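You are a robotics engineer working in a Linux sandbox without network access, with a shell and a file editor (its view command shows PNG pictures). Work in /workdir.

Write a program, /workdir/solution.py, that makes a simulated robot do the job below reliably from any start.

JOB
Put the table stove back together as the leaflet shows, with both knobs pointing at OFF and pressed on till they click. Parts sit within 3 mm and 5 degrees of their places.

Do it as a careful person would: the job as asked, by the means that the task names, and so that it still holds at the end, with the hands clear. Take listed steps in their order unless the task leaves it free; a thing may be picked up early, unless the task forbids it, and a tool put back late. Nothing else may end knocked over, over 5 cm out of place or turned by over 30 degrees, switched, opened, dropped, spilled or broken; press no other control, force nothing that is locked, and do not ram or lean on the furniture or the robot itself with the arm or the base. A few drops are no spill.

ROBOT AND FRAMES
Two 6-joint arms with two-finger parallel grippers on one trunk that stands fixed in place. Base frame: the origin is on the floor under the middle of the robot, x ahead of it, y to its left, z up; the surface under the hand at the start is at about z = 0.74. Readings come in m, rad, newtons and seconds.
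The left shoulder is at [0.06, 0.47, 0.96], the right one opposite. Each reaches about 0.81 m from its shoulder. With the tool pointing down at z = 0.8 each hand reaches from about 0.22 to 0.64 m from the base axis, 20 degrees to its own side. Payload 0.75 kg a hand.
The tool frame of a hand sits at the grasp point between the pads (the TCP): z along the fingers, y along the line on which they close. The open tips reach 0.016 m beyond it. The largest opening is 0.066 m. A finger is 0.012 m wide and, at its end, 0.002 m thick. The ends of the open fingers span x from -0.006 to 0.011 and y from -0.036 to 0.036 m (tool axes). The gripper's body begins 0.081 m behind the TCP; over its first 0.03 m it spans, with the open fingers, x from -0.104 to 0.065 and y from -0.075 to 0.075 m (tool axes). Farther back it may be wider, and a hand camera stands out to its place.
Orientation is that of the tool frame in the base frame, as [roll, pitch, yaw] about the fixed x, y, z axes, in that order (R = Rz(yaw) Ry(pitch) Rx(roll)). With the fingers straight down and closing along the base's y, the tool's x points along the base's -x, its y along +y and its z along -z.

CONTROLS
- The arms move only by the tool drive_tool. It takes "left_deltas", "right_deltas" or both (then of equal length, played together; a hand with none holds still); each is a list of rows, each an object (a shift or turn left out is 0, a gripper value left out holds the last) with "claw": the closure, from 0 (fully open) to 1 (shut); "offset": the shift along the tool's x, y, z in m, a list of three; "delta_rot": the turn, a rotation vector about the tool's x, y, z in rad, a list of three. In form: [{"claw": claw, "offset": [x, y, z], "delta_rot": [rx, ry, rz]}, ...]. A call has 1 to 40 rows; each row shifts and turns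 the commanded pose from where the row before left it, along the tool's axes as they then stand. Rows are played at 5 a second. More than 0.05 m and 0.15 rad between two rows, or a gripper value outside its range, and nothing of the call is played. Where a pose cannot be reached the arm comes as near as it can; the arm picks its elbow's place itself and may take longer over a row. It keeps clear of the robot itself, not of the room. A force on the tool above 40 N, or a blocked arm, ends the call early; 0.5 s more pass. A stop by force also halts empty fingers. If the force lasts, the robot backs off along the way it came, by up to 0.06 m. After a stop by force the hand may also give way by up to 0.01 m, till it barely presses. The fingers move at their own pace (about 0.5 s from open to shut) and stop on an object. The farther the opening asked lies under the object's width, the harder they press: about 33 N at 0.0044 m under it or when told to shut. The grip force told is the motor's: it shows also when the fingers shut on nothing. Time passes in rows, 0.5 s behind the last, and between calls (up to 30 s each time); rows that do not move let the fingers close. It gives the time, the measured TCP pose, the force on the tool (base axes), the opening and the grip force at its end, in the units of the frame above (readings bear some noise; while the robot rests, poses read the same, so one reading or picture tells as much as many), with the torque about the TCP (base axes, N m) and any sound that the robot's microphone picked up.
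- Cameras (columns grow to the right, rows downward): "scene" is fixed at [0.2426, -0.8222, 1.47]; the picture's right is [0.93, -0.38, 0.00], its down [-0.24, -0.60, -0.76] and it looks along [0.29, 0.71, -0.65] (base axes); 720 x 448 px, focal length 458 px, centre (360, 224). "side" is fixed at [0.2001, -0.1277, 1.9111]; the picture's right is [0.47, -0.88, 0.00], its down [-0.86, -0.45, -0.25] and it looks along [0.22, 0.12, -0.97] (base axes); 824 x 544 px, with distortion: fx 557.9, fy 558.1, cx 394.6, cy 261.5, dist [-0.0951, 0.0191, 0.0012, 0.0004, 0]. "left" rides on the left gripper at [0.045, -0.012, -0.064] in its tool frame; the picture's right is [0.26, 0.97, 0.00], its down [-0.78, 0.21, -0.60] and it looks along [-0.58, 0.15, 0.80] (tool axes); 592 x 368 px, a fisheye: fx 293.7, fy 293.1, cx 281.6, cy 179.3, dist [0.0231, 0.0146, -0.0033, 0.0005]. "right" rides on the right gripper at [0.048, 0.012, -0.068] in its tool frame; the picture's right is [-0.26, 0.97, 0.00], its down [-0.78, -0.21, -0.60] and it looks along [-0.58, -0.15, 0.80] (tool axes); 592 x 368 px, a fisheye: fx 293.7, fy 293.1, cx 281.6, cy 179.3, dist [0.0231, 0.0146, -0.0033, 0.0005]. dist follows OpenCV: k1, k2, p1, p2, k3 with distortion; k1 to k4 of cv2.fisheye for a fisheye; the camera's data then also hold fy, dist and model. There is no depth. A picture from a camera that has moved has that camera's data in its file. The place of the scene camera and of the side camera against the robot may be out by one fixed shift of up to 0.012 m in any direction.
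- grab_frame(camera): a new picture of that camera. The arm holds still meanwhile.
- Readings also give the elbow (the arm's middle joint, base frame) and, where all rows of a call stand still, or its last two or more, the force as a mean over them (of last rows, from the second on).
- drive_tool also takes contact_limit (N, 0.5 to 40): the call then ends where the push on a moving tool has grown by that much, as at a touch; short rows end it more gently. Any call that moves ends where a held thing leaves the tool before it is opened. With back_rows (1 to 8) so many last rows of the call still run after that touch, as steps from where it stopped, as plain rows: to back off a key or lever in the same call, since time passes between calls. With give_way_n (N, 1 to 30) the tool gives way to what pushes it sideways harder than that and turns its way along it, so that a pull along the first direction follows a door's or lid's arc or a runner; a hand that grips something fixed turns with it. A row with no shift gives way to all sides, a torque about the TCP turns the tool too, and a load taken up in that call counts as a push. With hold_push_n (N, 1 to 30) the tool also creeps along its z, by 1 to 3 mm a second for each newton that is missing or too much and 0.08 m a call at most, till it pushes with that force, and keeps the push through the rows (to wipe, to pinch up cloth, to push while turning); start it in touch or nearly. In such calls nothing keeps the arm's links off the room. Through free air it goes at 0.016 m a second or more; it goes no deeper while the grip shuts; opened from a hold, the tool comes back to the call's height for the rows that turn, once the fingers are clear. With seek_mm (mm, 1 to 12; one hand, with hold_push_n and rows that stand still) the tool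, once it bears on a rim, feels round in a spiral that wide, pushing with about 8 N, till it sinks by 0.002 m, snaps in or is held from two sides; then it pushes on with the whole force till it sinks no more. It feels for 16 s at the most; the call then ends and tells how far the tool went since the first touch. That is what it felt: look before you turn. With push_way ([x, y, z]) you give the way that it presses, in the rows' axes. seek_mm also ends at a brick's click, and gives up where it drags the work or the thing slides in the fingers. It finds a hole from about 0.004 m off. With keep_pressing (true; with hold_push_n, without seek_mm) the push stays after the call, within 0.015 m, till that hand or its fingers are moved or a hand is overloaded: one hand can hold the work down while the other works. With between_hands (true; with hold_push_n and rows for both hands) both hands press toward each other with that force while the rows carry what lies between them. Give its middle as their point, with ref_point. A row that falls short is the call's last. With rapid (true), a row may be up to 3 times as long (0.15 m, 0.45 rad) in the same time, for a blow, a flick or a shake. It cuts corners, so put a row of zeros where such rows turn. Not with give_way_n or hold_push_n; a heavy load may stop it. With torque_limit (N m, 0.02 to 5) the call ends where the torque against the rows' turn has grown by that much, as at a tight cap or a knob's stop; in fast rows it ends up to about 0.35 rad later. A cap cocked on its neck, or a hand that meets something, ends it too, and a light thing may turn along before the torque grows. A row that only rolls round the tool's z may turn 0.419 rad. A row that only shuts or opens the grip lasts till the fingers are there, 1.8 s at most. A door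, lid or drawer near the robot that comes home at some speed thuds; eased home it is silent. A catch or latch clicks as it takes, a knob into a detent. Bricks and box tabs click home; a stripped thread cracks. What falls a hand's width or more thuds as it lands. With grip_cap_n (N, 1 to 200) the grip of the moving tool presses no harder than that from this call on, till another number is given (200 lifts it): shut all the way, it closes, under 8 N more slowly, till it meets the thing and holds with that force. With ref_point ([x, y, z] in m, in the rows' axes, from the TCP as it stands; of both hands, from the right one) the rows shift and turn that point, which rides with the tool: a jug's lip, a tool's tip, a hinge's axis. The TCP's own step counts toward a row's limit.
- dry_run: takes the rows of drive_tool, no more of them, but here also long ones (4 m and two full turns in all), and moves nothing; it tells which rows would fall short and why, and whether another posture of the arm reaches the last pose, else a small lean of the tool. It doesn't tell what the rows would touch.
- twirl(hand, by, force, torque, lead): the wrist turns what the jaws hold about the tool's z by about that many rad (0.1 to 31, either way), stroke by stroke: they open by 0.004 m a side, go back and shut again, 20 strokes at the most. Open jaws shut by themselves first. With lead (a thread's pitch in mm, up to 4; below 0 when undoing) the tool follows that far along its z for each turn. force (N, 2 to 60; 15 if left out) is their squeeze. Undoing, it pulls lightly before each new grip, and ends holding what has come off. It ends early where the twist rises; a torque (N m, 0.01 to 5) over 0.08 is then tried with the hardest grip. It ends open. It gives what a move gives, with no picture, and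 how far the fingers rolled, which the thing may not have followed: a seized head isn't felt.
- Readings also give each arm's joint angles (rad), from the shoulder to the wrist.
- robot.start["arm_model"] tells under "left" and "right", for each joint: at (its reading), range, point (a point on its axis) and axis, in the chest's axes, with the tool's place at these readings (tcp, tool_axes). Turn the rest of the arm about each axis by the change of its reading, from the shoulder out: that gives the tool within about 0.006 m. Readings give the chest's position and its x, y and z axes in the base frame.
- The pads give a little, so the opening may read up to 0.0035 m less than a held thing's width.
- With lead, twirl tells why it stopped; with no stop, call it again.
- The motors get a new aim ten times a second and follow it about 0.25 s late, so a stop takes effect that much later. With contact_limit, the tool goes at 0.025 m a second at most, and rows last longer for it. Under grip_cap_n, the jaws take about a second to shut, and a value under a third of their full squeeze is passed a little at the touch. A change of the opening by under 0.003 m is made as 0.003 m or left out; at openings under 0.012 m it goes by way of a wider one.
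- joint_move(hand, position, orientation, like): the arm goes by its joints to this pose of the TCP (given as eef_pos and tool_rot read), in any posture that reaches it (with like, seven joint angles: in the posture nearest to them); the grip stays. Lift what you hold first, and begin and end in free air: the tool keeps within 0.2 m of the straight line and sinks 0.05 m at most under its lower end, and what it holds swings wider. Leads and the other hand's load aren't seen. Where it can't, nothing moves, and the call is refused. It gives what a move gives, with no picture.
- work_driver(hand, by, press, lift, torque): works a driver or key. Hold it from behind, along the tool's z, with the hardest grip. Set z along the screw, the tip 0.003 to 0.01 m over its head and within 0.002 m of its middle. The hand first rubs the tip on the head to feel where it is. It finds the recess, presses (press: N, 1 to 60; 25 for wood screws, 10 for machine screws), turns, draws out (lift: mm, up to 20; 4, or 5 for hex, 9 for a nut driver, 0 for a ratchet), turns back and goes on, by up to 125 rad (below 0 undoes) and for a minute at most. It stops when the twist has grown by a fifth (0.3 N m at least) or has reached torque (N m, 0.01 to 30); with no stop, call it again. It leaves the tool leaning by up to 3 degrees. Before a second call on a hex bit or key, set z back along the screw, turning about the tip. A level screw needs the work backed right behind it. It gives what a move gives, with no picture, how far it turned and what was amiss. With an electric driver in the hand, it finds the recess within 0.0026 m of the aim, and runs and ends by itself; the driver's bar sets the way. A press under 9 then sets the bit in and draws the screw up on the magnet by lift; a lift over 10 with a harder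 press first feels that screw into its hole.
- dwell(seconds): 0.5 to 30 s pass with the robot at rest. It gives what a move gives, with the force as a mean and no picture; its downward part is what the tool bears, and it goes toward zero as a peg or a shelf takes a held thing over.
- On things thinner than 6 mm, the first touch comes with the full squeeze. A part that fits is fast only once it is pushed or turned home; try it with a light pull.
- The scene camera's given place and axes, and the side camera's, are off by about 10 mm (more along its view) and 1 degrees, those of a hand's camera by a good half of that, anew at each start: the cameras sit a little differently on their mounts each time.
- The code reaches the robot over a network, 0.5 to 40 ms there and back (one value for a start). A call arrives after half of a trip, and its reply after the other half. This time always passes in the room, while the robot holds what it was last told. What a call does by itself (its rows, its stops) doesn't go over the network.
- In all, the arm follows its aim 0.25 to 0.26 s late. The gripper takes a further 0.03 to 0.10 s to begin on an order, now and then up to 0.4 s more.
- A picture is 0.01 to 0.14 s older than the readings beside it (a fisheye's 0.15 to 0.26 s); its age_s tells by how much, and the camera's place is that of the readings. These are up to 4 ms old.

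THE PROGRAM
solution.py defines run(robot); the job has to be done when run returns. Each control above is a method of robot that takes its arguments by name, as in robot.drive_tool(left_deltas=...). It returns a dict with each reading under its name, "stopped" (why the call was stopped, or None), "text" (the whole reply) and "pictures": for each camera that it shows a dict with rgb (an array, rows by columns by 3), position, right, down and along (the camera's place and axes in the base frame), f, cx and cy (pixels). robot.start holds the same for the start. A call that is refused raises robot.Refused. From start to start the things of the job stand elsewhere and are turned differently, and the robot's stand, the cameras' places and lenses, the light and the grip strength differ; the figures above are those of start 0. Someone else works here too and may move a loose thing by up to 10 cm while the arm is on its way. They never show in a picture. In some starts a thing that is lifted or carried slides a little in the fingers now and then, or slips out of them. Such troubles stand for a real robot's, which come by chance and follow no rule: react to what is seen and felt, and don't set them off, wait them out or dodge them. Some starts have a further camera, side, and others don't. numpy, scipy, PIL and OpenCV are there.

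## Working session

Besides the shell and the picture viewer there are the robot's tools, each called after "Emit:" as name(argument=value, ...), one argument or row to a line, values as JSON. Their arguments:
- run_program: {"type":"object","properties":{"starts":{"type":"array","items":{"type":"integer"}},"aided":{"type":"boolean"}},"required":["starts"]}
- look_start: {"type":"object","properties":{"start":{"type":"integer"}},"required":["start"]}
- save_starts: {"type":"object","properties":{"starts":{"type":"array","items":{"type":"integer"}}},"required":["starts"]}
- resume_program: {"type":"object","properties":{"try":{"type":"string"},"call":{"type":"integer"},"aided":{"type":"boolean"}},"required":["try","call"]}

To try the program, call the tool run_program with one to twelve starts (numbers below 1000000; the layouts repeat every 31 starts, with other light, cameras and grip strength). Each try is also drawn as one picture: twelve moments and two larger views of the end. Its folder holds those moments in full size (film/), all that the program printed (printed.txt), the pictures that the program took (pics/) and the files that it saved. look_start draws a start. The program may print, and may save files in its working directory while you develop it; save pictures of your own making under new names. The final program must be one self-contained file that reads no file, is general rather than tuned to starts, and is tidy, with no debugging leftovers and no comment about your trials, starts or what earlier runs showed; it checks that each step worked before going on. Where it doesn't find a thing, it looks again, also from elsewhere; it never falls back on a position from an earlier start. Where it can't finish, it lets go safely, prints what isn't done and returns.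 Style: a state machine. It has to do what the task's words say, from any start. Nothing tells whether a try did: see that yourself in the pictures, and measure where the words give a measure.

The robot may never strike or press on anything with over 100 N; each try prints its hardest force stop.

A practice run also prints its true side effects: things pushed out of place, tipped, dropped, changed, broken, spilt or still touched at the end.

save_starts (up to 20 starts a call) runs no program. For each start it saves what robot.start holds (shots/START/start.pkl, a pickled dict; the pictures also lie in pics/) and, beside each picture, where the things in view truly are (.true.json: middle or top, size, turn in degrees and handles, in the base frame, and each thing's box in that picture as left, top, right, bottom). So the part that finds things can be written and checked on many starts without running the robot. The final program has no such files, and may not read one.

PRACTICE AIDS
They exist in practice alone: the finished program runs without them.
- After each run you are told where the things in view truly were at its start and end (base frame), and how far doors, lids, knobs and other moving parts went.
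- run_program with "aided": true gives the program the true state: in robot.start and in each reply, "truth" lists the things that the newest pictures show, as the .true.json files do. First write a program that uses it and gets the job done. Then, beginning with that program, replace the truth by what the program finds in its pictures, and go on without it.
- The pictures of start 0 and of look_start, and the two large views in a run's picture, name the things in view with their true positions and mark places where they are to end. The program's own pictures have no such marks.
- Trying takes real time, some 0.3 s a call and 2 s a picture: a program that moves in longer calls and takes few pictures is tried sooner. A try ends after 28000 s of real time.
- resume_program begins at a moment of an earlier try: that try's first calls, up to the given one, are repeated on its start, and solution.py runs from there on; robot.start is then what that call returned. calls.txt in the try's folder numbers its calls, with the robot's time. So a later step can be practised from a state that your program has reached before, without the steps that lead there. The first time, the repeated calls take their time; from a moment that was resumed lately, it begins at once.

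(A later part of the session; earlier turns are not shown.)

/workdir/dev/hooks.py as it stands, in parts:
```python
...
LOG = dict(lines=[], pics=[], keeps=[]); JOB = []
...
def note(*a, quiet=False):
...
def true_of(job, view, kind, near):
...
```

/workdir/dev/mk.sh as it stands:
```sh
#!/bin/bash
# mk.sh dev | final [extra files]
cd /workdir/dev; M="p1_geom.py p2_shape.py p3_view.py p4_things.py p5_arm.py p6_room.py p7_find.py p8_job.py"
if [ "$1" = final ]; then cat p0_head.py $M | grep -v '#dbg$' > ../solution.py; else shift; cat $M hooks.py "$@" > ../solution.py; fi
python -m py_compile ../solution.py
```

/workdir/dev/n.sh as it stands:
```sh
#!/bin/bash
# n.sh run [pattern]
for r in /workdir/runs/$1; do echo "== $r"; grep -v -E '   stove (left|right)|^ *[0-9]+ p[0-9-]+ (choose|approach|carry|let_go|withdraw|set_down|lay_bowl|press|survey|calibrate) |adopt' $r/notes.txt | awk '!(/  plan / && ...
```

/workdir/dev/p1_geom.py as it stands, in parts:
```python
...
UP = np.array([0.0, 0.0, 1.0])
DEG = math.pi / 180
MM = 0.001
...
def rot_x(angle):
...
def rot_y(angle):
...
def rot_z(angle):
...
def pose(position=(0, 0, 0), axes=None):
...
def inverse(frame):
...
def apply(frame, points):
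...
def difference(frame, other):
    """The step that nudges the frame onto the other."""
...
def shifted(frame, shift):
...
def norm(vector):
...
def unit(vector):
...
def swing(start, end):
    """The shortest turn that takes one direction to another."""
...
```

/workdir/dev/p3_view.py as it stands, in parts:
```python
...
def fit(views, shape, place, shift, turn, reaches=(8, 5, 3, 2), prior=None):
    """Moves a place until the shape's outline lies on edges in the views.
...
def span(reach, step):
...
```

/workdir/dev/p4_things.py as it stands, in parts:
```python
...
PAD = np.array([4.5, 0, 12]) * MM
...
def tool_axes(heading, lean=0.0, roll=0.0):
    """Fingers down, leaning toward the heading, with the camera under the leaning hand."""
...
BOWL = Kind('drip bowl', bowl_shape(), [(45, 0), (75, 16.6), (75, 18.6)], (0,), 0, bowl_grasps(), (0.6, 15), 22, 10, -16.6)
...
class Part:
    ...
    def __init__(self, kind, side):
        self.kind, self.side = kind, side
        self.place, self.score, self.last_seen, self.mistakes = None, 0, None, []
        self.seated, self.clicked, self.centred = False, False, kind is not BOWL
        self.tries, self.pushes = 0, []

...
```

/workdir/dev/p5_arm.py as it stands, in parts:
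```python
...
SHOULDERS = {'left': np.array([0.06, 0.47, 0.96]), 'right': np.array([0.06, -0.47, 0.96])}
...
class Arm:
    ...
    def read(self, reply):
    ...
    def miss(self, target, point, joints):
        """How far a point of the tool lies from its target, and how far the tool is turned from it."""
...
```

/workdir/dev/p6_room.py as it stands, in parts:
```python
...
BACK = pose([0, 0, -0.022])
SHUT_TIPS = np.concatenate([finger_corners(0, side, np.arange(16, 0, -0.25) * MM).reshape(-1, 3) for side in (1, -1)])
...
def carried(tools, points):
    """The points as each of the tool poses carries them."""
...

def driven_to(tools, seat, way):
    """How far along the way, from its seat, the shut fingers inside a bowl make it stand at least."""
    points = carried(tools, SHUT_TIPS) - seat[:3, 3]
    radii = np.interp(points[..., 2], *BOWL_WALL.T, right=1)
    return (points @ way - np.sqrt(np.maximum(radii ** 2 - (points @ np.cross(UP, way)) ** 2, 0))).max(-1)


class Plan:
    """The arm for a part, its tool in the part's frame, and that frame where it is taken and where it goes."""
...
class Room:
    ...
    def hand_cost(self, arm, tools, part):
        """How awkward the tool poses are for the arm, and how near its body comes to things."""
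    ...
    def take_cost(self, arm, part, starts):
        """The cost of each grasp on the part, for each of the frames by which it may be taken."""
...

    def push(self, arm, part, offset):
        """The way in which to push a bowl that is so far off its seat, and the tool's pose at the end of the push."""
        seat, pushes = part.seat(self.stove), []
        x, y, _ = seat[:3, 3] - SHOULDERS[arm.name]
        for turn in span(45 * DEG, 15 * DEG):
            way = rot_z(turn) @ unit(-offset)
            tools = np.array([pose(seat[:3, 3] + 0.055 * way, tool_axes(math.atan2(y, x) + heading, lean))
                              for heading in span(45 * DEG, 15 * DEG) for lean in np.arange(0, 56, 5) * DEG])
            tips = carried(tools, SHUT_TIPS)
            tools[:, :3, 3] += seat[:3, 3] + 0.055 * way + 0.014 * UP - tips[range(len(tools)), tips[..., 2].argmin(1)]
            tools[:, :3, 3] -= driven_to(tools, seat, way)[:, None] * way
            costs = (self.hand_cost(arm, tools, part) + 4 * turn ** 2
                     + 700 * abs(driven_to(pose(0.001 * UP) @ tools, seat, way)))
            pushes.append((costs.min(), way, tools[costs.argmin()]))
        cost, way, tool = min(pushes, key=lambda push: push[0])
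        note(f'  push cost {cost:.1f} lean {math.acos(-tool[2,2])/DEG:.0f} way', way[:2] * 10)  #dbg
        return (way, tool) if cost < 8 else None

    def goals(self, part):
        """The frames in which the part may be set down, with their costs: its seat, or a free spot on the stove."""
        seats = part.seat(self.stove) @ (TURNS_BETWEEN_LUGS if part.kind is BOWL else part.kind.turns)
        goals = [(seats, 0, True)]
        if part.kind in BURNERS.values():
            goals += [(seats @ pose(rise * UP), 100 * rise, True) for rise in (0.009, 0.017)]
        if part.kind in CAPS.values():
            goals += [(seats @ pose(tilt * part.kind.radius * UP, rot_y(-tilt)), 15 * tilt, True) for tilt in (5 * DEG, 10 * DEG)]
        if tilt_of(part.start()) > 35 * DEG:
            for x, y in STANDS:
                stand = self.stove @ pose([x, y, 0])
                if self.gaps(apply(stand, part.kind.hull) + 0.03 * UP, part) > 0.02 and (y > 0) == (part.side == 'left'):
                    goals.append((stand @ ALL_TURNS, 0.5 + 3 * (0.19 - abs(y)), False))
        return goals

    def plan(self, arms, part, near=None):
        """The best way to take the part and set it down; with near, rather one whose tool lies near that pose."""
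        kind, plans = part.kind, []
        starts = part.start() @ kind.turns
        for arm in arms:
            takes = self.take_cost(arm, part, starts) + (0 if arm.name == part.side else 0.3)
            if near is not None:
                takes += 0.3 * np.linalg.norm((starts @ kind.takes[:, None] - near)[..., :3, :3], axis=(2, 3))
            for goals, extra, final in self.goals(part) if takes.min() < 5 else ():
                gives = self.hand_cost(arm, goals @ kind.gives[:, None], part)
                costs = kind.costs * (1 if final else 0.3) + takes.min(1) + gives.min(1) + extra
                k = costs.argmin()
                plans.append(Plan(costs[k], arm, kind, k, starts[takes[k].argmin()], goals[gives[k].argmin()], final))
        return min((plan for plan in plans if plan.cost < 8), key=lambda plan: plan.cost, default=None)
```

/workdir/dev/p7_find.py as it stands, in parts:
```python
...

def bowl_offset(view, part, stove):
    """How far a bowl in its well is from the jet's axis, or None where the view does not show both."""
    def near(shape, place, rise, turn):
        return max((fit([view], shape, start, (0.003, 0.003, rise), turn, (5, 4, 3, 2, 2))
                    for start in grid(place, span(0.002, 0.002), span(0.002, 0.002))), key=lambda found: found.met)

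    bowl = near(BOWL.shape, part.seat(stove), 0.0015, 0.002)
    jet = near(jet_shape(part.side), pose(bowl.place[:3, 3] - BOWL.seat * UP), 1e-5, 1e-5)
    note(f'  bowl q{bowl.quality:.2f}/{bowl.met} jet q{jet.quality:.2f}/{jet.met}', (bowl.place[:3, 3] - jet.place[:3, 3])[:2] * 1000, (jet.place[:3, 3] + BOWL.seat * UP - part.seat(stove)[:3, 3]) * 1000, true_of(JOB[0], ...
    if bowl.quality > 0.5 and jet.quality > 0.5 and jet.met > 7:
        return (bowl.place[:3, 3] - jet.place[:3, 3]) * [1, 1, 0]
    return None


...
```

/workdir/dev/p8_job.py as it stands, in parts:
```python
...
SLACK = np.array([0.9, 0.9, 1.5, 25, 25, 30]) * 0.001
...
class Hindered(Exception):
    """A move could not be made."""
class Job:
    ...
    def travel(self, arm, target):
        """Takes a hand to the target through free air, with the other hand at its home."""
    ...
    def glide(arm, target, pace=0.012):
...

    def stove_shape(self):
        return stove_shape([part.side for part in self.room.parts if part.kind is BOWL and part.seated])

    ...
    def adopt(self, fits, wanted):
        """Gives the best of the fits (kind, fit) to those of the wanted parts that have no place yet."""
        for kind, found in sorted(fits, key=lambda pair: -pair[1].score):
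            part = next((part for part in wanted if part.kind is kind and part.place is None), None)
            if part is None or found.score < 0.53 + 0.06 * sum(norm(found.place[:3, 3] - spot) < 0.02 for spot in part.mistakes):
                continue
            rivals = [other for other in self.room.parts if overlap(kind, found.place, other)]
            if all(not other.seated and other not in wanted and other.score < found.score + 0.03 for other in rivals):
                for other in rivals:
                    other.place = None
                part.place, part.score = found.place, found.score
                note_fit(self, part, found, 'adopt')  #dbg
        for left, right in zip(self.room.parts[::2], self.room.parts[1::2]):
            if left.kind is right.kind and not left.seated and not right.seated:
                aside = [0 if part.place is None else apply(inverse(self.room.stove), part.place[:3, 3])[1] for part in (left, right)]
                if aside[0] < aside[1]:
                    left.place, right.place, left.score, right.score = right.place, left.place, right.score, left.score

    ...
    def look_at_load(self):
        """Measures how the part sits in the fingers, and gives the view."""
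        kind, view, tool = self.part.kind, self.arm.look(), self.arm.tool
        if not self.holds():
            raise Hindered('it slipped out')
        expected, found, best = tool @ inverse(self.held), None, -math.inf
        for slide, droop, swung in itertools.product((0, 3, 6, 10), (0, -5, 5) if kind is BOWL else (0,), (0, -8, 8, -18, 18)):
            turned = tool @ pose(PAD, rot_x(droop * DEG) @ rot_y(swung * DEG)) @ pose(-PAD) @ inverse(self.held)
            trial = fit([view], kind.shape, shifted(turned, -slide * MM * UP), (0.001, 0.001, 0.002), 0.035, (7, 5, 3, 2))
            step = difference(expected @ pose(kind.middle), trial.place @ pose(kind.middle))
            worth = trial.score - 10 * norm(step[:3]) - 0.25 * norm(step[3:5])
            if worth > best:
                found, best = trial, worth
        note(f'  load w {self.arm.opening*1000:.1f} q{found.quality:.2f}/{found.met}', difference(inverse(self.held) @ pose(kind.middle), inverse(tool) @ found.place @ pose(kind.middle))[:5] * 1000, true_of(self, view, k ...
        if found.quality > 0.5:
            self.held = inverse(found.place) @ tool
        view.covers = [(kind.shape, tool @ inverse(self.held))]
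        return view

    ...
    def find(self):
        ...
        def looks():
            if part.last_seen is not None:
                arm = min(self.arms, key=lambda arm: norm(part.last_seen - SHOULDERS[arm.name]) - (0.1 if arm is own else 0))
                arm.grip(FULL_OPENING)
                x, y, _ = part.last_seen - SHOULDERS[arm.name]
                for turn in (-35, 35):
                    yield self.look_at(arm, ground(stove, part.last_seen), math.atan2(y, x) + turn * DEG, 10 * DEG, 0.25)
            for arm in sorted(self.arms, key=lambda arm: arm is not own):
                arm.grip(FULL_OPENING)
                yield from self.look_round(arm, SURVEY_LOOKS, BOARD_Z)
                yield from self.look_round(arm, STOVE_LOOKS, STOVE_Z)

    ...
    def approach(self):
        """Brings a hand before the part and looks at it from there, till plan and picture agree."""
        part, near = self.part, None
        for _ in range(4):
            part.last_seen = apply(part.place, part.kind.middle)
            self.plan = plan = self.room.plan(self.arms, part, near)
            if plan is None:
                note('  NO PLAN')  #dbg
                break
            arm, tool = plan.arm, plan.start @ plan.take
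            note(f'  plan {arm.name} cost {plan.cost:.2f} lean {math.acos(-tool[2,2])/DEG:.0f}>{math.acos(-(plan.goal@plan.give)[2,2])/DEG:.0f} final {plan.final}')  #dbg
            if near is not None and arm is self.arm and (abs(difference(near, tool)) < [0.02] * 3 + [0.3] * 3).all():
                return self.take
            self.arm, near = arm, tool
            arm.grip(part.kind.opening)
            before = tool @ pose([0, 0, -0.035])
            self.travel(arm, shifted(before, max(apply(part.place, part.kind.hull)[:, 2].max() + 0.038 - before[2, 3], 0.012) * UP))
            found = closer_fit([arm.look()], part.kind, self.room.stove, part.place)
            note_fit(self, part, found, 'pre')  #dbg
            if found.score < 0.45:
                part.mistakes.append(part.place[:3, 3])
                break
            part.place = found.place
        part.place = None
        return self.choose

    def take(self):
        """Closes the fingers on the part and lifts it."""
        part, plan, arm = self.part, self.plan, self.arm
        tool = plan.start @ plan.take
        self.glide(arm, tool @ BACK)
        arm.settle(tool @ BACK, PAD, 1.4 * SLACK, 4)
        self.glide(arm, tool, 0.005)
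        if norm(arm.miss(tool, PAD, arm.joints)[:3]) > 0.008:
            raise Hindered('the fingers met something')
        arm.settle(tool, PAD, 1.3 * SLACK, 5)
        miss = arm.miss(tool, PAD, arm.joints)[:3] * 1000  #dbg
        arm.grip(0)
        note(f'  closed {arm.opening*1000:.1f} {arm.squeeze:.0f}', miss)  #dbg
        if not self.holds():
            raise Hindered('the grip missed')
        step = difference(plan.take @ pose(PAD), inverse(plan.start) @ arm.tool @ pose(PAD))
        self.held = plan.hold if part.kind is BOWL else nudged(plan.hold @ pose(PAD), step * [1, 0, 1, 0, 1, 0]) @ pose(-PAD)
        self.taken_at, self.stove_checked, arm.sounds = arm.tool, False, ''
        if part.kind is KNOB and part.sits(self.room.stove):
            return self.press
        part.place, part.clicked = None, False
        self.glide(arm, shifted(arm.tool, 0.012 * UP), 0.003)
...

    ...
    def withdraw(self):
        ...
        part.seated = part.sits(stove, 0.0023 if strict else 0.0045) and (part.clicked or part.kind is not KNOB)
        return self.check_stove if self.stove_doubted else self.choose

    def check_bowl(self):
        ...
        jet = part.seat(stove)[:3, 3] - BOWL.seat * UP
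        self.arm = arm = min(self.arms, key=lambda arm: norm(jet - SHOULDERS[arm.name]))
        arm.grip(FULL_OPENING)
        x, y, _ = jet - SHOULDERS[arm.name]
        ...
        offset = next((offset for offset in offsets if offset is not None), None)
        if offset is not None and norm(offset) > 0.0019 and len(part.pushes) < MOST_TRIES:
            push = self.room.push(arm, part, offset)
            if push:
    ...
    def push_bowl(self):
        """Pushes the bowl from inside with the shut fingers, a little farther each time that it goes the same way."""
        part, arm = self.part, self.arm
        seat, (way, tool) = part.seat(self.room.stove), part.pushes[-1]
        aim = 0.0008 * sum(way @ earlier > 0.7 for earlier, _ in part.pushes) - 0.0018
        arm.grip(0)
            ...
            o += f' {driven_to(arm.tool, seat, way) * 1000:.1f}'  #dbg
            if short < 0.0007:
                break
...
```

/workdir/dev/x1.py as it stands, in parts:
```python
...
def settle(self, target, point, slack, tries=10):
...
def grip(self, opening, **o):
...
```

View /tmp/a.png

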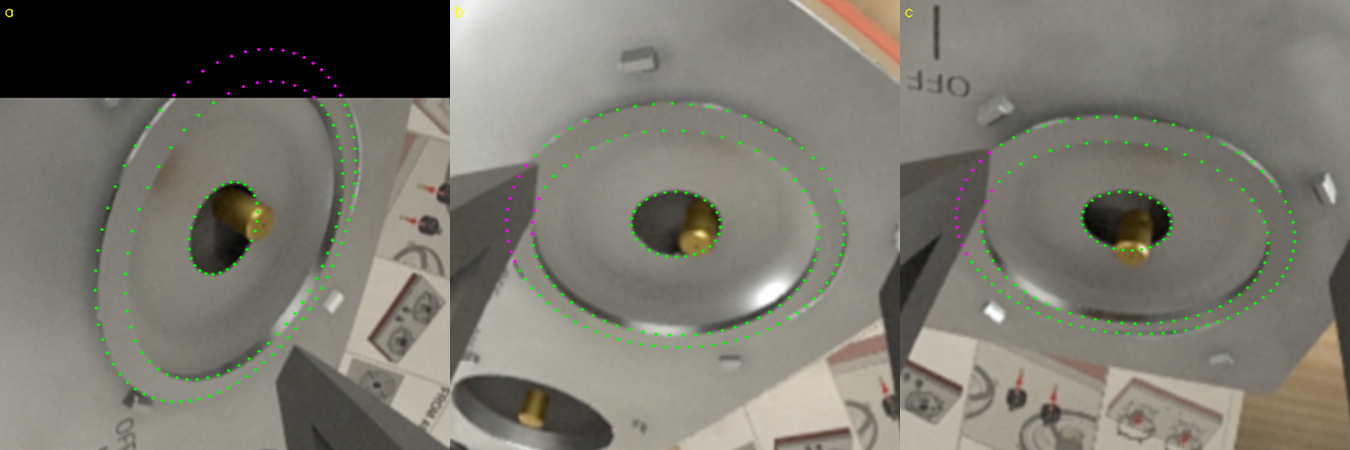

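```bash
cd /workdir/dev; export OMP_NUM_THREADS=1; grep -h adopt ../runs/028_start18/notes.txt | tail -7 | cut -c1-150; python - <<'E'
s=open('p7_find.py').read()
s=s.replace('''def bowl_offset(view''','''def fit_in_hand(view, kind, tool, held):
    """The best fit of a held part, which may have slid down or swung since it was last seen."""
    expected, best, most = tool @ inverse(held), None, -math.inf
    loose = ((0, -5, 5), (0, -5, 5, -10, 10)) if kind is BOWL else ((0,), (0,))
    for slide, swung, droop, aside in itertools.product((0, 3, 6, 10), (0, -8, 8, -18, 18), *loose):
        turned = tool @ pose(PAD + [aside * MM, 0, 0], rot_x(droop * DEG) @ rot_y(swung * DEG)) @ pose(-PAD) @ inverse(held)
        found = fit([view], kind.shape, shifted(turned, -slide * MM * UP), 0.002 if kind is BOWL else (0.001, 0.001, 0.002),
                    0.035, (7, 5, 3, 2))
        step = difference(expected @ pose(kind.middle), found.place @ pose(kind.middle))
        worth = found.score - (5 if kind is BOWL else 10) * norm(step[:3]) - 0.25 * norm(step[3:5])
        if worth > most:
            best, most = found, worth
    return best


def bowl_offset(view''')
open('p7_find.py','w').write(s)
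s=open('p8_job.py').read()
a=s.index("        expected, found, best = tool @ inverse(self.held), None, -math.inf"); b=s.index("        note(f'  load w")
s=s[:a]+"        found = fit_in_hand(view, kind, tool, self.held)\n"+s[b:]
open('p8_job.py','w').write(s)
E
echo "in_hand=fit_in_hand" > h3.py; python t_hand.py '02[0-9]' h3.py | tail -14
```

```text
  146 p21   adopt right large burner s0.67 q0.73/128 at [-221.3 -230.2  -47.9] tilt 1
  236 p27   adopt left drip bowl s0.74 q0.78/220 at [ 16.7 117.7  -3. ] tilt 6
  250 p29   adopt left drip bowl s0.74 q0.78/219 at [ 16.8 117.8  -2.9] tilt 6
  264 p31   adopt left drip bowl s0.74 q0.78/221 at [ 16.7 118.   -2.7] tilt 6
  277 p33   adopt left drip bowl s0.72 q0.76/219 at [ 16.5 118.   -3.1] tilt 6
  291 p35   adopt left drip bowl s0.75 q0.79/231 at [ 16.7 117.9  -3. ] tilt 6
  305 p37   adopt left drip bowl s0.71 q0.75/215 at [ 16.6 118.1  -2.9] tilt 6
021_start2 27 first  1 q0.93/37 true-nominal [ 2.8  0.8 -3.5] err [-1.2  0.6 -4.8] tilt 27 vs 26 w 5.2
022_start11 27 first  1 q0.77/36 true-nominal [-7.9  0.6 -2.3] err [-0.8  1.3 -4.2] tilt 26 vs 27 w 5.0
022_start6 23 first -1 q0.57/52 true-nominal [-3.1 -4.1  0.6] err [-3.5 -3.7 -0.7] tilt 29 vs 29 w 6.3
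022_start6 27 first  1 q0.81/42 true-nominal [ 2.   2.6 -1.6] err [-0.1  3.2 -1.6] tilt 26 vs 27 w 5.1
022_start6 28 secnd  1 q0.75/39 true-nominal [ 2.   0.6 -1.7] err [ 0.8  1.3 -3.7] tilt 18 vs 18 w 5.1
023_start11 23 first -1 q0.74/50 true-nominal [-4.  -0.3  0.2] err [-3.5  0.7  0.8] tilt 27 vs 27 w 5.5
023_start11 27 first  1 q0.74/34 true-nominal [-7.6  0.  -3.1] err [-0.2  0.6 -4.5] tilt 26 vs 27 w 5.0
023_start9 23 first -1 q0.71/76 true-nominal [-0.9 -1.  -3.9] err [-3.6 -1.4 -1.3] tilt 27 vs 27 w 5.3
023_start9 27 first  1 q0.79/44 true-nominal [ 7.2  2.1 -2. ] err [ 2.1  2.1 -4.5] tilt 28 vs 25 w 5.3
027_start18 23 first -1 q0.67/63 true-nominal [-7.6  0.2 -3.1] err [ 2.2 -0.4 -2.8] tilt 27 vs 27 w 5.1
112 err pct [1.8 2.6 3.4 4.  5.4] q pct [57.1 66.3 72.3 77.5]
nominal mean [-0.  -0.  -1.3] sd [5.3 1.  1.5]
```

```bash
cd /workdir/dev; export OMP_NUM_THREADS=1; python - <<'E'
s=open('p6_room.py').read()
a=s.index("    def push(self, arm, part, offset):"); b=s.index("    def goals(self, part):")
s=s[:a]+'''    def push(self, arm, part, offset):
        """The way in which to push a bowl that is so far off its seat, and the tool's pose at the end of the push."""
        seat, pushes = part.seat(self.stove), []
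        for turn in span(45 * DEG, 15 * DEG):
            way = rot_z(turn) @ unit(-offset)
            tools = pokes(arm, seat[:3, 3] + 0.055 * way + 0.014 * UP)
            tools[:, :3, 3] -= driven_to(tools, seat, way)[:, None] * way
            costs = (self.hand_cost(arm, tools, part) + 4 * turn ** 2
                     + 700 * abs(driven_to(pose(0.001 * UP) @ tools, seat, way)))
            pushes.append((costs.min(), way, tools[costs.argmin()]))
        cost, way, tool = min(pushes, key=lambda push: push[0])
        note(f'  push cost {cost:.1f} lean {math.acos(-tool[2,2])/DEG:.0f} way', way[:2] * 10)  #dbg
        return (way, tool) if cost < 8 else None

'''+s[b:]
s=s.replace('''def driven_to(tools, seat, way):''','''def pokes(arm, point):
    """Tool poses that bring the lowest corner of the shut fingers to the point."""
    x, y, _ = point - SHOULDERS[arm.name]
    tools = np.array([pose(axes=tool_axes(math.atan2(y, x) + heading, lean))
                      for heading in span(45 * DEG, 15 * DEG) for lean in np.arange(0, 56, 5) * DEG])
    tips = carried(tools, SHUT_TIPS)
    tools[:, :3, 3] = point - tips[range(len(tools)), tips[..., 2].argmin(1)]
    return tools


def driven_to(tools, seat, way):''')
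s=s.replace('''        """The best way to take the part and set it down; with near, rather one whose tool lies near that pose."""
        kind, plans = part.kind, []
        starts = part.start() @ kind.turns
        for arm in arms:
            takes = self.take_cost(arm, part, starts) + (0 if arm.name == part.side else 0.3)
            if near is not None:
                takes += 0.3 * np.linalg.norm((starts @ kind.takes[:, None] - near)[..., :3, :3], axis=(2, 3))
''','''        """The best way to take the part and set it down: unlike those that failed, and with a tool pose like near."""
        kind, plans = part.kind, []
        starts = part.start() @ kind.turns

        def unlike(tool):
            return np.linalg.norm((starts @ kind.takes[:, None] - tool)[..., :3, :3], axis=(2, 3))

        liking = sum(np.maximum(1 - unlike(tool), 0) for _, tool in part.failures[-3:]) + (0 if near is None else 0.3 * unlike(near))
        for arm in arms:
            takes = self.take_cost(arm, part, starts) + (0 if arm.name == part.side else 0.3)
''')
s=s.replace('''                costs = kind.costs * (1 if final else 0.3) + takes.min(1) + gives.min(1) + extra
                k = costs.argmin()
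                plans.append(Plan(costs[k], arm, kind, k, starts[takes[k].argmin()], goals[gives[k].argmin()], final))
        return min((plan for plan in plans if plan.cost < 8), key=lambda plan: plan.cost, default=None)''','''                costs = takes + (kind.costs * (1 if final else 0.3) + gives.min(1) + extra)[:, None]
                costs = np.where(costs < 8, costs + liking, math.inf)
                k, turn = np.unravel_index(costs.argmin(), costs.shape)
                plans.append(Plan(costs[k, turn], arm, kind, k, starts[turn], goals[gives[k].argmin()], final))
        return min((plan for plan in plans if plan.cost < math.inf), key=lambda plan: plan.cost, default=None)''')
open('p6_room.py','w').write(s)

s=open('p4_things.py').read()
s=s.replace("self.place, self.score, self.last_seen, self.mistakes = None, 0, None, []","self.place, self.score, self.last_seen = None, 0, None")
s=s.replace("self.tries, self.pushes = 0, []","self.tries, self.failures, self.pushes = 0, [], []")
open('p4_things.py','w').write(s)

s=open('p8_job.py').read()
s=s.replace("for spot in part.mistakes)","for spot, _ in part.failures)")
s=s.replace('''        part, near = self.part, None
        for _ in range(4):''','''        part, near = self.part, None
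        if part.kind is BOWL and norm((part.place - part.seat(self.room.stove))[:3, 3]) < 0.025:
            return self.slide_bowl
        for _ in range(4):''')
s=s.replace('''            if found.score < 0.45:
                part.mistakes.append(part.place[:3, 3])''','''            if found.score < 0.42:
                part.failures.append((part.place[:3, 3], tool))''')
s=s.replace('''        tool = plan.start @ plan.take
        self.glide(arm, tool @ BACK)
''','''        tool = plan.start @ plan.take
        part.failures.append((part.place[:3, 3], tool))
        self.glide(arm, tool @ BACK)
''')
s=s.replace('''            raise Hindered('the grip missed')
''','''            raise Hindered('the grip missed')
        part.failures.pop()
''')
s=s.replace('''        return self.check_stove if self.stove_doubted else self.choose
''','''        if part.kind is BOWL and not part.seated:
            part.place = None
        return self.check_stove if self.stove_doubted else self.choose

    def slide_bowl(self):
        """Presses on the raised side of a bowl that is wedged in its well, and slides it home."""
        part, seat = self.part, self.part.seat(self.room.stove)
        self.arm = arm = self.nearest_arm(seat[:3, 3])
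        flange = 0.067 * unit((part.place - seat)[:3, 3] * [1, 1, 0]) + BOWL.height * UP
        end = seat[:3, 3] + flange
        tools = pokes(arm, end)
        tool = tools[self.room.hand_cost(arm, tools, part).argmin()]
        start = shifted(tool, part.place[:3, 3] + swing(UP, part.place[:3, 2]) @ flange - end)
        note('  slide', (part.place - seat)[:3, 3] * 1000, (start - tool)[:3, 3] * 1000, f'lean {math.acos(-tool[2,2])/DEG:.0f}')  #dbg
        arm.grip(0)
        self.travel(arm, shifted(start, 0.03 * UP))
        self.glide(arm, shifted(start, 0.004 * UP), 0.006)
        arm.settle(shifted(start, 0.004 * UP), PAD, 2 * SLACK, 3)
        self.glide(arm, shifted(start, -0.003 * UP), 0.002)
        note('  slid', arm.miss(start, PAD, arm.joints)[:3] * -1000, arm.force)  #dbg
        self.glide(arm, shifted(tool, -0.002 * UP), 0.002)
        note('  slid', arm.miss(tool, PAD, arm.joints)[:3] * -1000, arm.force)  #dbg
        self.glide(arm, shifted(arm.tool, 0.03 * UP), 0.006)
        part.place, part.last_seen = None, end - flange
        return self.choose
''')
s=s.replace("        self.arm = arm = min(self.arms, key=lambda arm: norm(jet - SHOULDERS[arm.name]))\n","        self.arm = arm = self.nearest_arm(jet)\n")
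s=s.replace('''    def stove_shape(self):''','''    def nearest_arm(self, point):
        return min(self.arms, key=lambda arm: norm(point - SHOULDERS[arm.name]))

    def stove_shape(self):''')
s=s.replace("arm = min(self.arms, key=lambda arm: norm(part.last_seen - SHOULDERS[arm.name]) - (0.1 if arm is own else 0))","arm = self.nearest_arm(part.last_seen)")
open('p8_job.py','w').write(s)
E
cat > x4.py <<'E'

_choose = Job.choose
def choose(self):
    P = self.room.parts
    if P[0].tries > 4 and not P[0].seated: P[0].seated = P[0].centred = True; P[0].place = P[0].seat(self.room.stove)
    return None if P[0].centred and (P[1].centred or P[1].tries > 4) else _choose(self)
Job.choose = choose
_lay = Job.lay_bowl
def lay_bowl(self):
    if self.part.tries == 1:
        rng = np.random.default_rng(int(self.arm.reply['time'] * 1000)); tool = self.target @ self.plan.give
        d = rng.uniform(9, 22) * rng.choice([-1, 1]); e = rng.uniform(-3, 6)
        x = unit(tool[:3, 0] * [1, 1, 0]); o = unit((self.target[:3, 3] - apply(tool, PAD)) * [1, 1, 0])
        self.target = shifted(self.target, (d * x + e * o + 4 * UP) * MM); note('  forced', d, e)
    return _lay(self)
Job.lay_bowl = lay_bowl
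_find = Job.find
def find(self):
    r = _find(self); v = type('V', (), dict(index=len(LOG['pics']) - 1))
    note('  found', self.part.seated, true_of(self, v, BOWL, self.part.seat(self.room.stove))); return r
Job.find = find
E
./mk.sh dev x4.py; python t_plan.py 10 2
```

```text
10 l0.7/40 r0.2/35 l4.9/60+9 r0.6/30 l5.1/60+2 r0.6/30 l3.7/40 r0.4/20 r1.3/30 r0.2/15 2.8s
 2 l0.2/35 r0.1/35 [1.0 29>50] l0.9/40 r0.4/30 l0.7/40 r0.4/20 l1.3/35 r0.2/10 l1.3/35 r0.2/15 4.1s
```

Emit:
run_program(
  starts=[20,22,23,24],
  aided=true,
)

```text
start 20: the program ran to its end; ended at 432 s after 265 calls; force stops 0; side effects: none; picture: runs/029_start20/film.png
truly, at the start (base frame, m): table stove middle [0.56, -0.1, 0.782], turned -90.0 degrees; drip bowl middle [0.418, 0.277, 0.757], turned -76.0 degrees; pan support middle [0.666, 0.384, 0.765], turned -152.0 degrees; small burner middle [0.385, 0.149, 0.764], turned 4.0 degrees; small burner cap middle [0.358, -0.009, 0.755], turned -91.0 degrees; drip bowl middle [0.359, -0.53, 0.757], turned -77.0 degrees; pan support middle [0.561, -0.442, 0.767], turned 92.0 degrees; large burner middle [0.364, -0.327, 0.76], turned 79.0 degrees; large burner cap middle [0.354, -0.189, 0.755], turned -91.0 degrees; stove knob middle [0.357, -0.068, 0.762], turned -126.0 degrees; stove knob middle [0.355, -0.13, 0.762], turned -56.0 degrees; narrow white board middle [0.356, -0.099, 0.744], turned -91.0 degrees; long white board middle [0.515, 0.301, 0.744], turned -76.0 degrees
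truly, at the end (base frame, m): table stove middle [0.56, -0.1, 0.782], turned -90.0 degrees; drip bowl middle [0.586, 0.021, 0.8], turned 25.0 degrees; pan support middle [0.666, 0.384, 0.765], turned -152.0 degrees; small burner middle [0.385, 0.149, 0.764], turned 4.0 degrees; small burner cap middle [0.358, -0.009, 0.755], turned -91.0 degrees; drip bowl middle [0.587, -0.221, 0.8], turned -154.0 degrees; pan support middle [0.561, -0.442, 0.767], turned 92.0 degrees; large burner middle [0.364, -0.327, 0.76], turned 79.0 degrees; large burner cap middle [0.354, -0.189, 0.755], turned -91.0 degrees; stove knob middle [0.357, -0.068, 0.762], turned -126.0 degrees; stove knob middle [0.355, -0.13, 0.762], turned -56.0 degrees; long grey board middle [0.51, -0.465, 0.744], turned -90.0 degrees; narrow white board middle [0.356, -0.099, 0.744], turned -91.0 degrees; white cake box right front ear middle [0.411, 0.549, 0.741], turned to -0.0 degrees (shut 90.0, open 0.0); white cake box inner wall middle [0.358, 0.66, 0.741], turned to -0.0 degrees (shut 90.0, open 0.0); white cake box wall top middle [0.385, 0.66, 0.741], turned to -0.0 degrees (shut 90.0, open 0.0)
truly, parts that move: white cake box right side turns from 90 (shut) to 0 (open) degrees: -0 at the start, -0 to -0 on the way, -0 at the end; white cake box right back ear turns from 90 (shut) to 0 (open) degrees: 0 at the start, 0 to 0 on the way, 0 at the end; white cake box right front ear turns from 90 (shut) to 0 (open) degrees: -0 at the start, -0 to -0 on the way, -0 at the end; white cake box inner wall turns from 90 (shut) to 0 (open) degrees: -0 at the start, -0 to -0 on the way, -0 at the end; white cake box wall top turns from 90 (shut) to 0 (open) degrees: -0 at the start, -0 to -0 on the way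, -0 at the end; white cake box front wall turns from 90 (shut) to 0 (open) degrees: -0 at the start, -0 to -0 on the way, -0 at the end; white cake box right lid wing turns from 90 (shut) to 0 (open) degrees: 0 at the start, 0 to 0 on the way, 0 at the end
tries [6, 4, 0, 0, 0, 0, 0, 0, 0, 0] cpu 69

start 22: the program ran to its end; ended at 345 s after 210 calls; force stops 0; side effects: none; picture: runs/029_start22/film.png
truly, at the start (base frame, m): table stove middle [0.51, 0.1, 0.782], turned -90.0 degrees; drip bowl middle [0.383, 0.531, 0.757], turned -36.0 degrees; pan support middle [0.598, 0.545, 0.766], turned -92.0 degrees; small burner middle [0.314, 0.291, 0.768], turned -119.0 degrees; small burner cap middle [0.304, 0.191, 0.755], turned -88.0 degrees; drip bowl middle [0.328, -0.333, 0.757], turned -145.0 degrees; pan support middle [0.59, -0.242, 0.767], turned 93.0 degrees; large burner middle [0.317, -0.143, 0.765], turned -53.0 degrees; large burner cap middle [0.311, 0.011, 0.755], turned -88.0 degrees; stove knob middle [0.306, 0.132, 0.762], turned -123.0 degrees; stove knob middle [0.309, 0.07, 0.762], turned -53.0 degrees; narrow white board middle [0.307, 0.101, 0.744], turned -88.0 degrees; long white board middle [0.478, 0.476, 0.744], turned -92.0 degrees; long grey board middle [0.466, -0.258, 0.744], turned -90.0 degrees
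truly, at the end (base frame, m): table stove middle [0.51, 0.1, 0.782], turned -90.0 degrees; drip bowl middle [0.535, 0.223, 0.8], turned -122.0 degrees; pan support middle [0.6, 0.545, 0.766], turned -92.0 degrees; small burner middle [0.314, 0.291, 0.768], turned -119.0 degrees; small burner cap middle [0.304, 0.191, 0.755], turned -88.0 degrees; drip bowl middle [0.536, -0.021, 0.8], turned 91.0 degrees; pan support middle [0.592, -0.241, 0.767], turned 93.0 degrees; large burner middle [0.318, -0.144, 0.765], turned -52.0 degrees; large burner cap middle [0.311, 0.011, 0.755], turned -88.0 degrees; stove knob middle [0.306, 0.132, 0.762], turned -123.0 degrees; stove knob middle [0.309, 0.07, 0.762], turned -53.0 degrees; long grey board middle [0.468, -0.257, 0.744], turned -90.0 degrees; narrow white board middle [0.307, 0.101, 0.744], turned -88.0 degrees; stove leaflet middle [0.779, 0.097, 0.873], turned -92.0 degrees; long white board middle [0.482, 0.475, 0.744], turned -91.0 degrees; white cake box right front ear middle [0.361, 0.749, 0.741], turned to -0.0 degrees (shut 90.0, open 0.0)
truly, parts that move: white cake box right side turns from 90 (shut) to 0 (open) degrees: -0 at the start, -0 to -0 on the way, -0 at the end; white cake box right back ear turns from 90 (shut) to 0 (open) degrees: 0 at the start, 0 to 0 on the way, 0 at the end; white cake box right front ear turns from 90 (shut) to 0 (open) degrees: -0 at the start, -0 to -0 on the way, -0 at the end; white cake box right lid wing turns from 90 (shut) to 0 (open) degrees: 0 at the start, 0 to 0 on the way, 0 at the end
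tries [2, 4, 0, 0, 0, 0, 0, 0, 0, 0] cpu 67

start 23: the program ran to its end; ended at 399 s after 242 calls; force stops 0; side effects: none; picture: runs/029_start23/film.png
truly, at the start (base frame, m): table stove middle [0.56, 0.05, 0.782], turned -90.0 degrees; drip bowl middle [0.38, 0.441, 0.757], turned -179.0 degrees; pan support middle [0.681, 0.473, 0.766], turned 156.0 degrees; small burner middle [0.307, 0.238, 0.764], turned 87.0 degrees; small burner cap middle [0.342, 0.154, 0.755], turned -13.0 degrees; drip bowl middle [0.41, -0.315, 0.757], turned -90.0 degrees; pan support middle [0.598, -0.315, 0.767], turned -45.0 degrees; large burner middle [0.363, -0.192, 0.765], turned -116.0 degrees; large burner cap middle [0.365, -0.04, 0.755], turned -90.0 degrees; stove knob middle [0.365, 0.081, 0.762], turned -125.0 degrees; stove knob middle [0.365, 0.019, 0.762], turned -55.0 degrees; narrow white board middle [0.365, 0.05, 0.744], turned -90.0 degrees; long white board middle [0.52, 0.453, 0.744], turned -94.0 degrees; long grey board middle [0.51, -0.315, 0.744], turned -90.0 degrees
truly, at the end (base frame, m): table stove middle [0.56, 0.05, 0.782], turned -90.0 degrees; drip bowl middle [0.585, 0.172, 0.8], turned -75.0 degrees; pan support middle [0.681, 0.473, 0.766], turned 156.0 degrees; small burner middle [0.307, 0.238, 0.764], turned 87.0 degrees; small burner cap middle [0.342, 0.154, 0.755], turned -13.0 degrees; drip bowl middle [0.587, -0.071, 0.8], turned -32.0 degrees; pan support middle [0.598, -0.315, 0.767], turned -45.0 degrees; large burner middle [0.363, -0.192, 0.765], turned -116.0 degrees; large burner cap middle [0.365, -0.04, 0.755], turned -90.0 degrees; stove knob middle [0.365, 0.081, 0.762], turned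 -125.0 degrees; stove knob middle [0.365, 0.019, 0.762], turned -55.0 degrees; long grey board middle [0.51, -0.315, 0.744], turned -90.0 degrees; narrow white board middle [0.365, 0.05, 0.744], turned -90.0 degrees; stove leaflet middle [0.816, 0.042, 0.873], turned -93.0 degrees; long white board middle [0.52, 0.453, 0.744], turned -94.0 degrees; white cake box right front ear middle [0.411, 0.7, 0.741], turned to -0.0 degrees (shut 90.0, open 0.0)
truly, parts that move: white cake box right side turns from 90 (shut) to 0 (open) degrees: -0 at the start, -0 to -0 on the way, -0 at the end; white cake box right back ear turns from 90 (shut) to 0 (open) degrees: 0 at the start, 0 to 0 on the way, 0 at the end; white cake box right front ear turns from 90 (shut) to 0 (open) degrees: -0 at the start, -0 to -0 on the way, -0 at the end; white cake box inner wall turns from 90 (shut) to 0 (open) degrees: -0 at the start, -0 to -0 on the way, -0 at the end; white cake box right lid wing turns from 90 (shut) to 0 (open) degrees: 0 at the start, 0 to 0 on the way, 0 at the end; white cake box front wall turns from 90 (shut) to 0 (open) degrees: -0 at the start, -0 to -0 on the way, -0 at the end
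tries [5, 4, 0, 0, 0, 0, 0, 0, 0, 0] cpu 69

start 24: the program ran to its end; ended at 413 s after 272 calls; force stops 0; side effects: none; picture: runs/029_start24/film.png
truly, at the start (base frame, m): table stove middle [0.51, -0.05, 0.782], turned -90.0 degrees; drip bowl middle [0.39, 0.338, 0.757], turned -85.0 degrees; pan support middle [0.618, 0.371, 0.767], turned -7.0 degrees; small burner middle [0.289, 0.146, 0.768], turned 53.0 degrees; small burner cap middle [0.315, 0.04, 0.755], turned -90.0 degrees; drip bowl middle [0.36, -0.415, 0.757], turned -90.0 degrees; pan support middle [0.548, -0.415, 0.767], turned -45.0 degrees; large burner middle [0.288, -0.247, 0.768], turned -14.0 degrees; large burner cap middle [0.315, -0.14, 0.755], turned -90.0 degrees; stove knob middle [0.315, -0.019, 0.762], turned -125.0 degrees; stove knob middle [0.315, -0.081, 0.762], turned -55.0 degrees; narrow white board middle [0.315, -0.05, 0.744], turned -90.0 degrees; long grey board middle [0.46, -0.415, 0.744], turned -90.0 degrees; long white board middle [0.49, 0.346, 0.744], turned -85.0 degrees
truly, at the end (base frame, m): table stove middle [0.51, -0.05, 0.782], turned -90.0 degrees; drip bowl middle [0.534, 0.073, 0.8], turned 121.0 degrees; pan support middle [0.618, 0.371, 0.767], turned -7.0 degrees; small burner middle [0.289, 0.146, 0.768], turned 53.0 degrees; small burner cap middle [0.315, 0.04, 0.755], turned -90.0 degrees; drip bowl middle [0.534, -0.171, 0.8], turned -93.0 degrees; pan support middle [0.548, -0.415, 0.767], turned -45.0 degrees; large burner middle [0.288, -0.247, 0.768], turned -14.0 degrees; large burner cap middle [0.315, -0.14, 0.755], turned -90.0 degrees; stove knob middle [0.315, -0.019, 0.762], turned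 -125.0 degrees; stove knob middle [0.315, -0.081, 0.762], turned -55.0 degrees; long grey board middle [0.46, -0.415, 0.744], turned -90.0 degrees; narrow white board middle [0.315, -0.05, 0.744], turned -90.0 degrees; white cake box right front ear middle [0.361, 0.599, 0.741], turned to -0.0 degrees (shut 90.0, open 0.0); stove leaflet middle [0.767, -0.015, 0.873], turned -86.0 degrees; white cake box right side middle [0.468, 0.599, 0.741], turned to -0.0 degrees (shut 90.0, open 0.0)
truly, parts that move: white cake box right side turns from 90 (shut) to 0 (open) degrees: -0 at the start, -0 to -0 on the way, -0 at the end; white cake box right front ear turns from 90 (shut) to 0 (open) degrees: -0 at the start, -0 to -0 on the way, -0 at the end; white cake box inner wall turns from 90 (shut) to 0 (open) degrees: -0 at the start, -0 to -0 on the way, -0 at the end; white cake box right back ear turns from 90 (shut) to 0 (open) degrees: 0 at the start, 0 to 0 on the way, 0 at the end
tries [2, 3, 0, 0, 0, 0, 0, 0, 0, 0] cpu 69
```

```bash
cd /workdir/dev; ./n.sh '029_start*' 'forced|after|found|slid|TROUBLE|!!|NO PLAN|bowl q|pushing|take' | cut -c1-170
```

```text
== /workdir/runs/029_start20
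p22 take left drip bowl
p24 forced 18.167162899328908 4.131151683807309
p25 after q0.89/99 [-8. -2.9 5.8] tilt 4.2 yaw -150.0 TRUE [-7.2 -3.4 5.3] tilt 5 yaw 111 z -18
p27 found False TRUE [-7.2 -3.4 5.3] tilt 5 yaw 111 z -18
p27 slide_bowl left drip bowl
p27 slide [-8.4 -3.6 5.4] [-6.9 -2.9 10.5] lean 35
p27 slid [1.7 -1.2 2.4] [-1.5 3. 6.7]
p27 slid [-0.8 -7.4 12.1] [-6.4 5. 12.7]
p29 found False TRUE [-7.2 -3.4 5.3] tilt 5 yaw 112 z -18
p29 slide_bowl left drip bowl
p29 slide [-8.3 -3.6 5.2] [-6.8 -2.9 10.2] lean 35
p29 slid [2. -0.7 2.3] [-3. 4. 6.5]
p29 slid [-0.1 -7.5 12.1] [-12.2 11.2 11.]
p31 found False TRUE [-7.2 -3.4 5.3] tilt 5 yaw 112 z -18
p31 slide_bowl left drip bowl
p31 slide [-8.3 -3.6 5.1] [-6.9 -2.9 10.] lean 35
p31 slid [0.2 0. 2.7] [-7.1 7.4 6.3]
p31 slid [0.1 -3.6 1.9] [-10.6 10.8 8.5]
p33 found True TRUE [0.8 -1.4 -0.7] tilt 0 yaw 115 z -17
p34 bowl q0.82/108 jet q0.82/18 [0.2 -1.2] [-0.4 0.4 0.1] TRUE [0.8 -1.4 -0.7] tilt 0 yaw 115 z -17
p35 take right drip bowl
p37 forced 19.060708734351557 4.378311610391621
p38 after q0.85/93 [-8.6 2.3 5.9] tilt 5.4 yaw -10.0 TRUE [-8.2 2.4 5.3] tilt 6 yaw -68 z -21
p40 found False TRUE [-8.2 2.4 5.3] tilt 6 yaw -68 z -21
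p40 slide_bowl right drip bowl
p40 slide [-10.1 1.9 5.6] [-8.1 1.9 11.6] lean 0
p40 slid [1.3 -0.1 1.9] [6.9 2.7 10.2]
p40 slid [3.6 -1.4 1.2] [-2. -1.3 8.8]
p42 found True TRUE [1.8 1.4 -0.7] tilt 0 yaw -64 z -17
p43 bowl q0.67/92 jet q0.87/20 [1.6 0.6] [-0.5 -0.4 0.1] TRUE [1.8 1.4 -0.7] tilt 0 yaw -64 z -17
== /workdir/runs/029_start22
p22 take left drip bowl
p24 forced -10.084491658914388 3.5394983263397037
p25 after q0.85/106 [2.1 -2.5 -0.2] tilt 0.2 yaw -80.0 TRUE [2.8 -2.4 -0.7] tilt 0 yaw -33 z -17
p26 bowl q0.87/118 jet q0.91/21 [1.9 -2.3] [-0.7 -0. -0.2] TRUE [2.8 -2.4 -0.7] tilt 0 yaw -33 z -17
p26 pushing -1.0 -8.8 -4.7 -2.5 -0.7 [-0. -0.8 0.2]
p27 bowl q0.85/115 jet q0.95/21 [-0.4 0.6] [-1. 0.1 0.1] TRUE [-0.2 0.6 -0.7] tilt 0 yaw -32 z -17
p28 take right drip bowl
p30 forced 18.97824489571901 0.028374121415416287
p31 after q0.60/64 [-14. 1.5 11.3] tilt 1.3 yaw -10.0 TRUE [-16.2 0.4 17.3] tilt 2 yaw -176 z -2
p33 found False TRUE [-16.2 0.4 17.3] tilt 2 yaw -176 z -2
p33 slide_bowl right drip bowl
p33 slide [-15.7 0. 17.] [-16.4 0. 14.3] lean 25
p33 slid [2.5 0.5 -0.3] [3.7 3.2 3.6]
p33 slid [-2.3 2.4 1.4] [-9.9 -9.7 4.6]
p35 found True TRUE [0.8 1.4 -0.7] tilt 0 yaw -179 z -17
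p36 bowl q0.76/99 jet q0.70/16 [0.4 1.] [-0.3 -0.3 0.3] TRUE [0.8 1.4 -0.7] tilt 0 yaw -179 z -17
== /workdir/runs/029_start23
p22 take left drip bowl
p24 forced -13.943771330524124 -0.23860375306031667
p25 after q0.92/89 [6.4 5.1 5.5] tilt 5.4 yaw -170.0 TRUE [7.8 5.6 5.3] tilt 5 yaw 14 z -20
p27 found False TRUE [7.8 5.6 5.3] tilt 5 yaw 14 z -20
p27 slide_bowl left drip bowl
p27 slide [7.4 5.9 5.4] [5.9 4.7 11.4] lean 35
p27 slid [2.3 -0.9 0.8] [2.4 -1.9 4.7]
p27 slid [8.5 4. 11.7] [5.3 -1. 11.3]
p29 found False TRUE [6.8 6.6 6.3] tilt 5 yaw 15 z -20
p29 slide_bowl left drip bowl
p29 slide [6.3 6.8 5.9] [5.2 5.4 11.3] lean 30
p29 slid [2. 0.9 0.9] [4.1 -2.1 4.8]
p29 slid [0.3 0.1 0.2] [0.7 0. 4.2]
p31 found True TRUE [-0.2 -0.4 -0.7] tilt 0 yaw 15 z -17
p32 bowl q0.74/97 jet q0.95/21 [-1. -0.2] [-0.6 -0.1 0.3] TRUE [-0.2 -0.4 -0.7] tilt 0 yaw 15 z -17
p33 take right drip bowl
p35 forced 17.876394354682304 5.646187125665552
p36 after q0.50/73 [5.1 -14.2 13.1] tilt 1.4 yaw -80.0 TRUE [4.8 -13.6 17.3] tilt 3 yaw 56 z -5
p38 found False TRUE [4.8 -13.6 17.3] tilt 3 yaw 56 z -5
p38 slide_bowl right drip bowl
p38 slide [4.3 -14.4 17.2] [4.4 -15.1 14.3] lean 35
p38 slid [0.5 2.3 0.2] [-0.1 0.8 3.6]
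p38 slid [2.4 -5.8 1.7] [-10.2 -7.6 6.8]
p40 found True TRUE [1.8 1.4 -0.7] tilt 0 yaw 58 z -17
p41 bowl q0.73/94 jet q0.68/15 [0.8 0.4] [0.2 -0.6 0.1] TRUE [1.8 1.4 -0.7] tilt 0 yaw 58 z -17
== /workdir/runs/029_start24
p22 take left drip bowl
p24 forced -10.807751815416154 3.8685656562794097
p25 after q0.72/91 [4. -1.7 -0.4] tilt 0.1 yaw -80.0 TRUE [3.8 -1.4 -0.7] tilt 0 yaw -150 z -17
p26 bowl q0.72/89 jet q0.83/19 [3.3 -1.8] [-0.5 0.1 -0.] TRUE [3.8 -1.4 -0.7] tilt 0 yaw -150 z -17
p26 pushing -1.0 -9.3 -4.0 -3.3 -2.1 1.2 [-0.6 1.2 -0.1]
p27 bowl q0.73/93 jet q0.96/22 [-2.1 0.6] [-0.4 -0.2 -0.1] TRUE [-1.2 0.6 -0.7] tilt 0 yaw -149 z -17
p27 pushing -1.0 -8.7 -5.0 -3.3 -1.3 [-0.3 -0.5 1.5]
p28 bowl q0.72/91 jet q0.83/19 [2.1 -0.6] [-0.6 -0.1 0.1] TRUE [2.8 -0.4 -0.7] tilt 0 yaw -149 z -17
p28 pushing -0.2 -7.4 -1.3 0.5 [-0.6 0.4 0.1]
p29 bowl q0.74/97 jet q0.83/19 [-1.8 0.6] [-0.7 0.1 -0.] TRUE [-1.2 0.6 -0.7] tilt 0 yaw -149 z -17
p30 take right drip bowl
p32 forced -21.354249285492692 4.923724502948247
p33 after q0.54/52 [26.5 0.8 10.1] tilt 1.2 yaw -10.0 TRUE [23.8 -1.6 17.3] tilt 1 yaw -26 z -1
p35 found False TRUE [23.8 -1.6 17.3] tilt 1 yaw -26 z -1
p36 take right drip bowl
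p39 after q0.76/99 [3.4 -0.8 -0.2] tilt 0.2 yaw -100.0 TRUE [3.8 -0.6 -0.7] tilt 0 yaw -2 z -17
p40 bowl q0.81/104 jet q0.73/16 [3.2 -0.7] [-0.4 -1.2 0.2] TRUE [3.8 -0.6 -0.7] tilt 0 yaw -2 z -17
p40 pushing -1.0 -10.6 -1.9 0.8 [0.2 1.2 -0.6]
p41 bowl q0.81/107 jet q0.91/20 [-1.5 1.1] [-0.4 -0.8 -0.1] TRUE [-1.2 1.4 -0.7] tilt 0 yaw -3 z -17
```

```bash
cd /workdir/dev; export OMP_NUM_THREADS=1; python - <<'E'
s=open('p8_job.py').read()
s=s.replace("flange = 0.067 *","flange = 0.070 *").replace("self.glide(arm, shifted(start, -0.003 * UP), 0.002)","self.glide(arm, shifted(start, -0.005 * UP), 0.002)")
s=s.replace('''        """Pushes the bowl from inside with the shut fingers, a little farther each time that it goes the same way."""''','''        """Pushes the bowl from inside with the shut fingers: farther where a push fell short, less where it overshot."""''')
s=s.replace("aim = 0.0008 * sum(way @ earlier > 0.7 for earlier, _ in part.pushes) - 0.0018","aim = 0.0008 * sum(first @ second for (first, _), (second, _) in zip(part.pushes, part.pushes[1:])) - 0.0009")
s=s.replace("if short < 0.0007:","if short < 0.0011:").replace("norm(offset) > 0.0019","norm(offset) > 0.0021")
open('p8_job.py','w').write(s)
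E
./mk.sh dev
```

```text
(no output)
```

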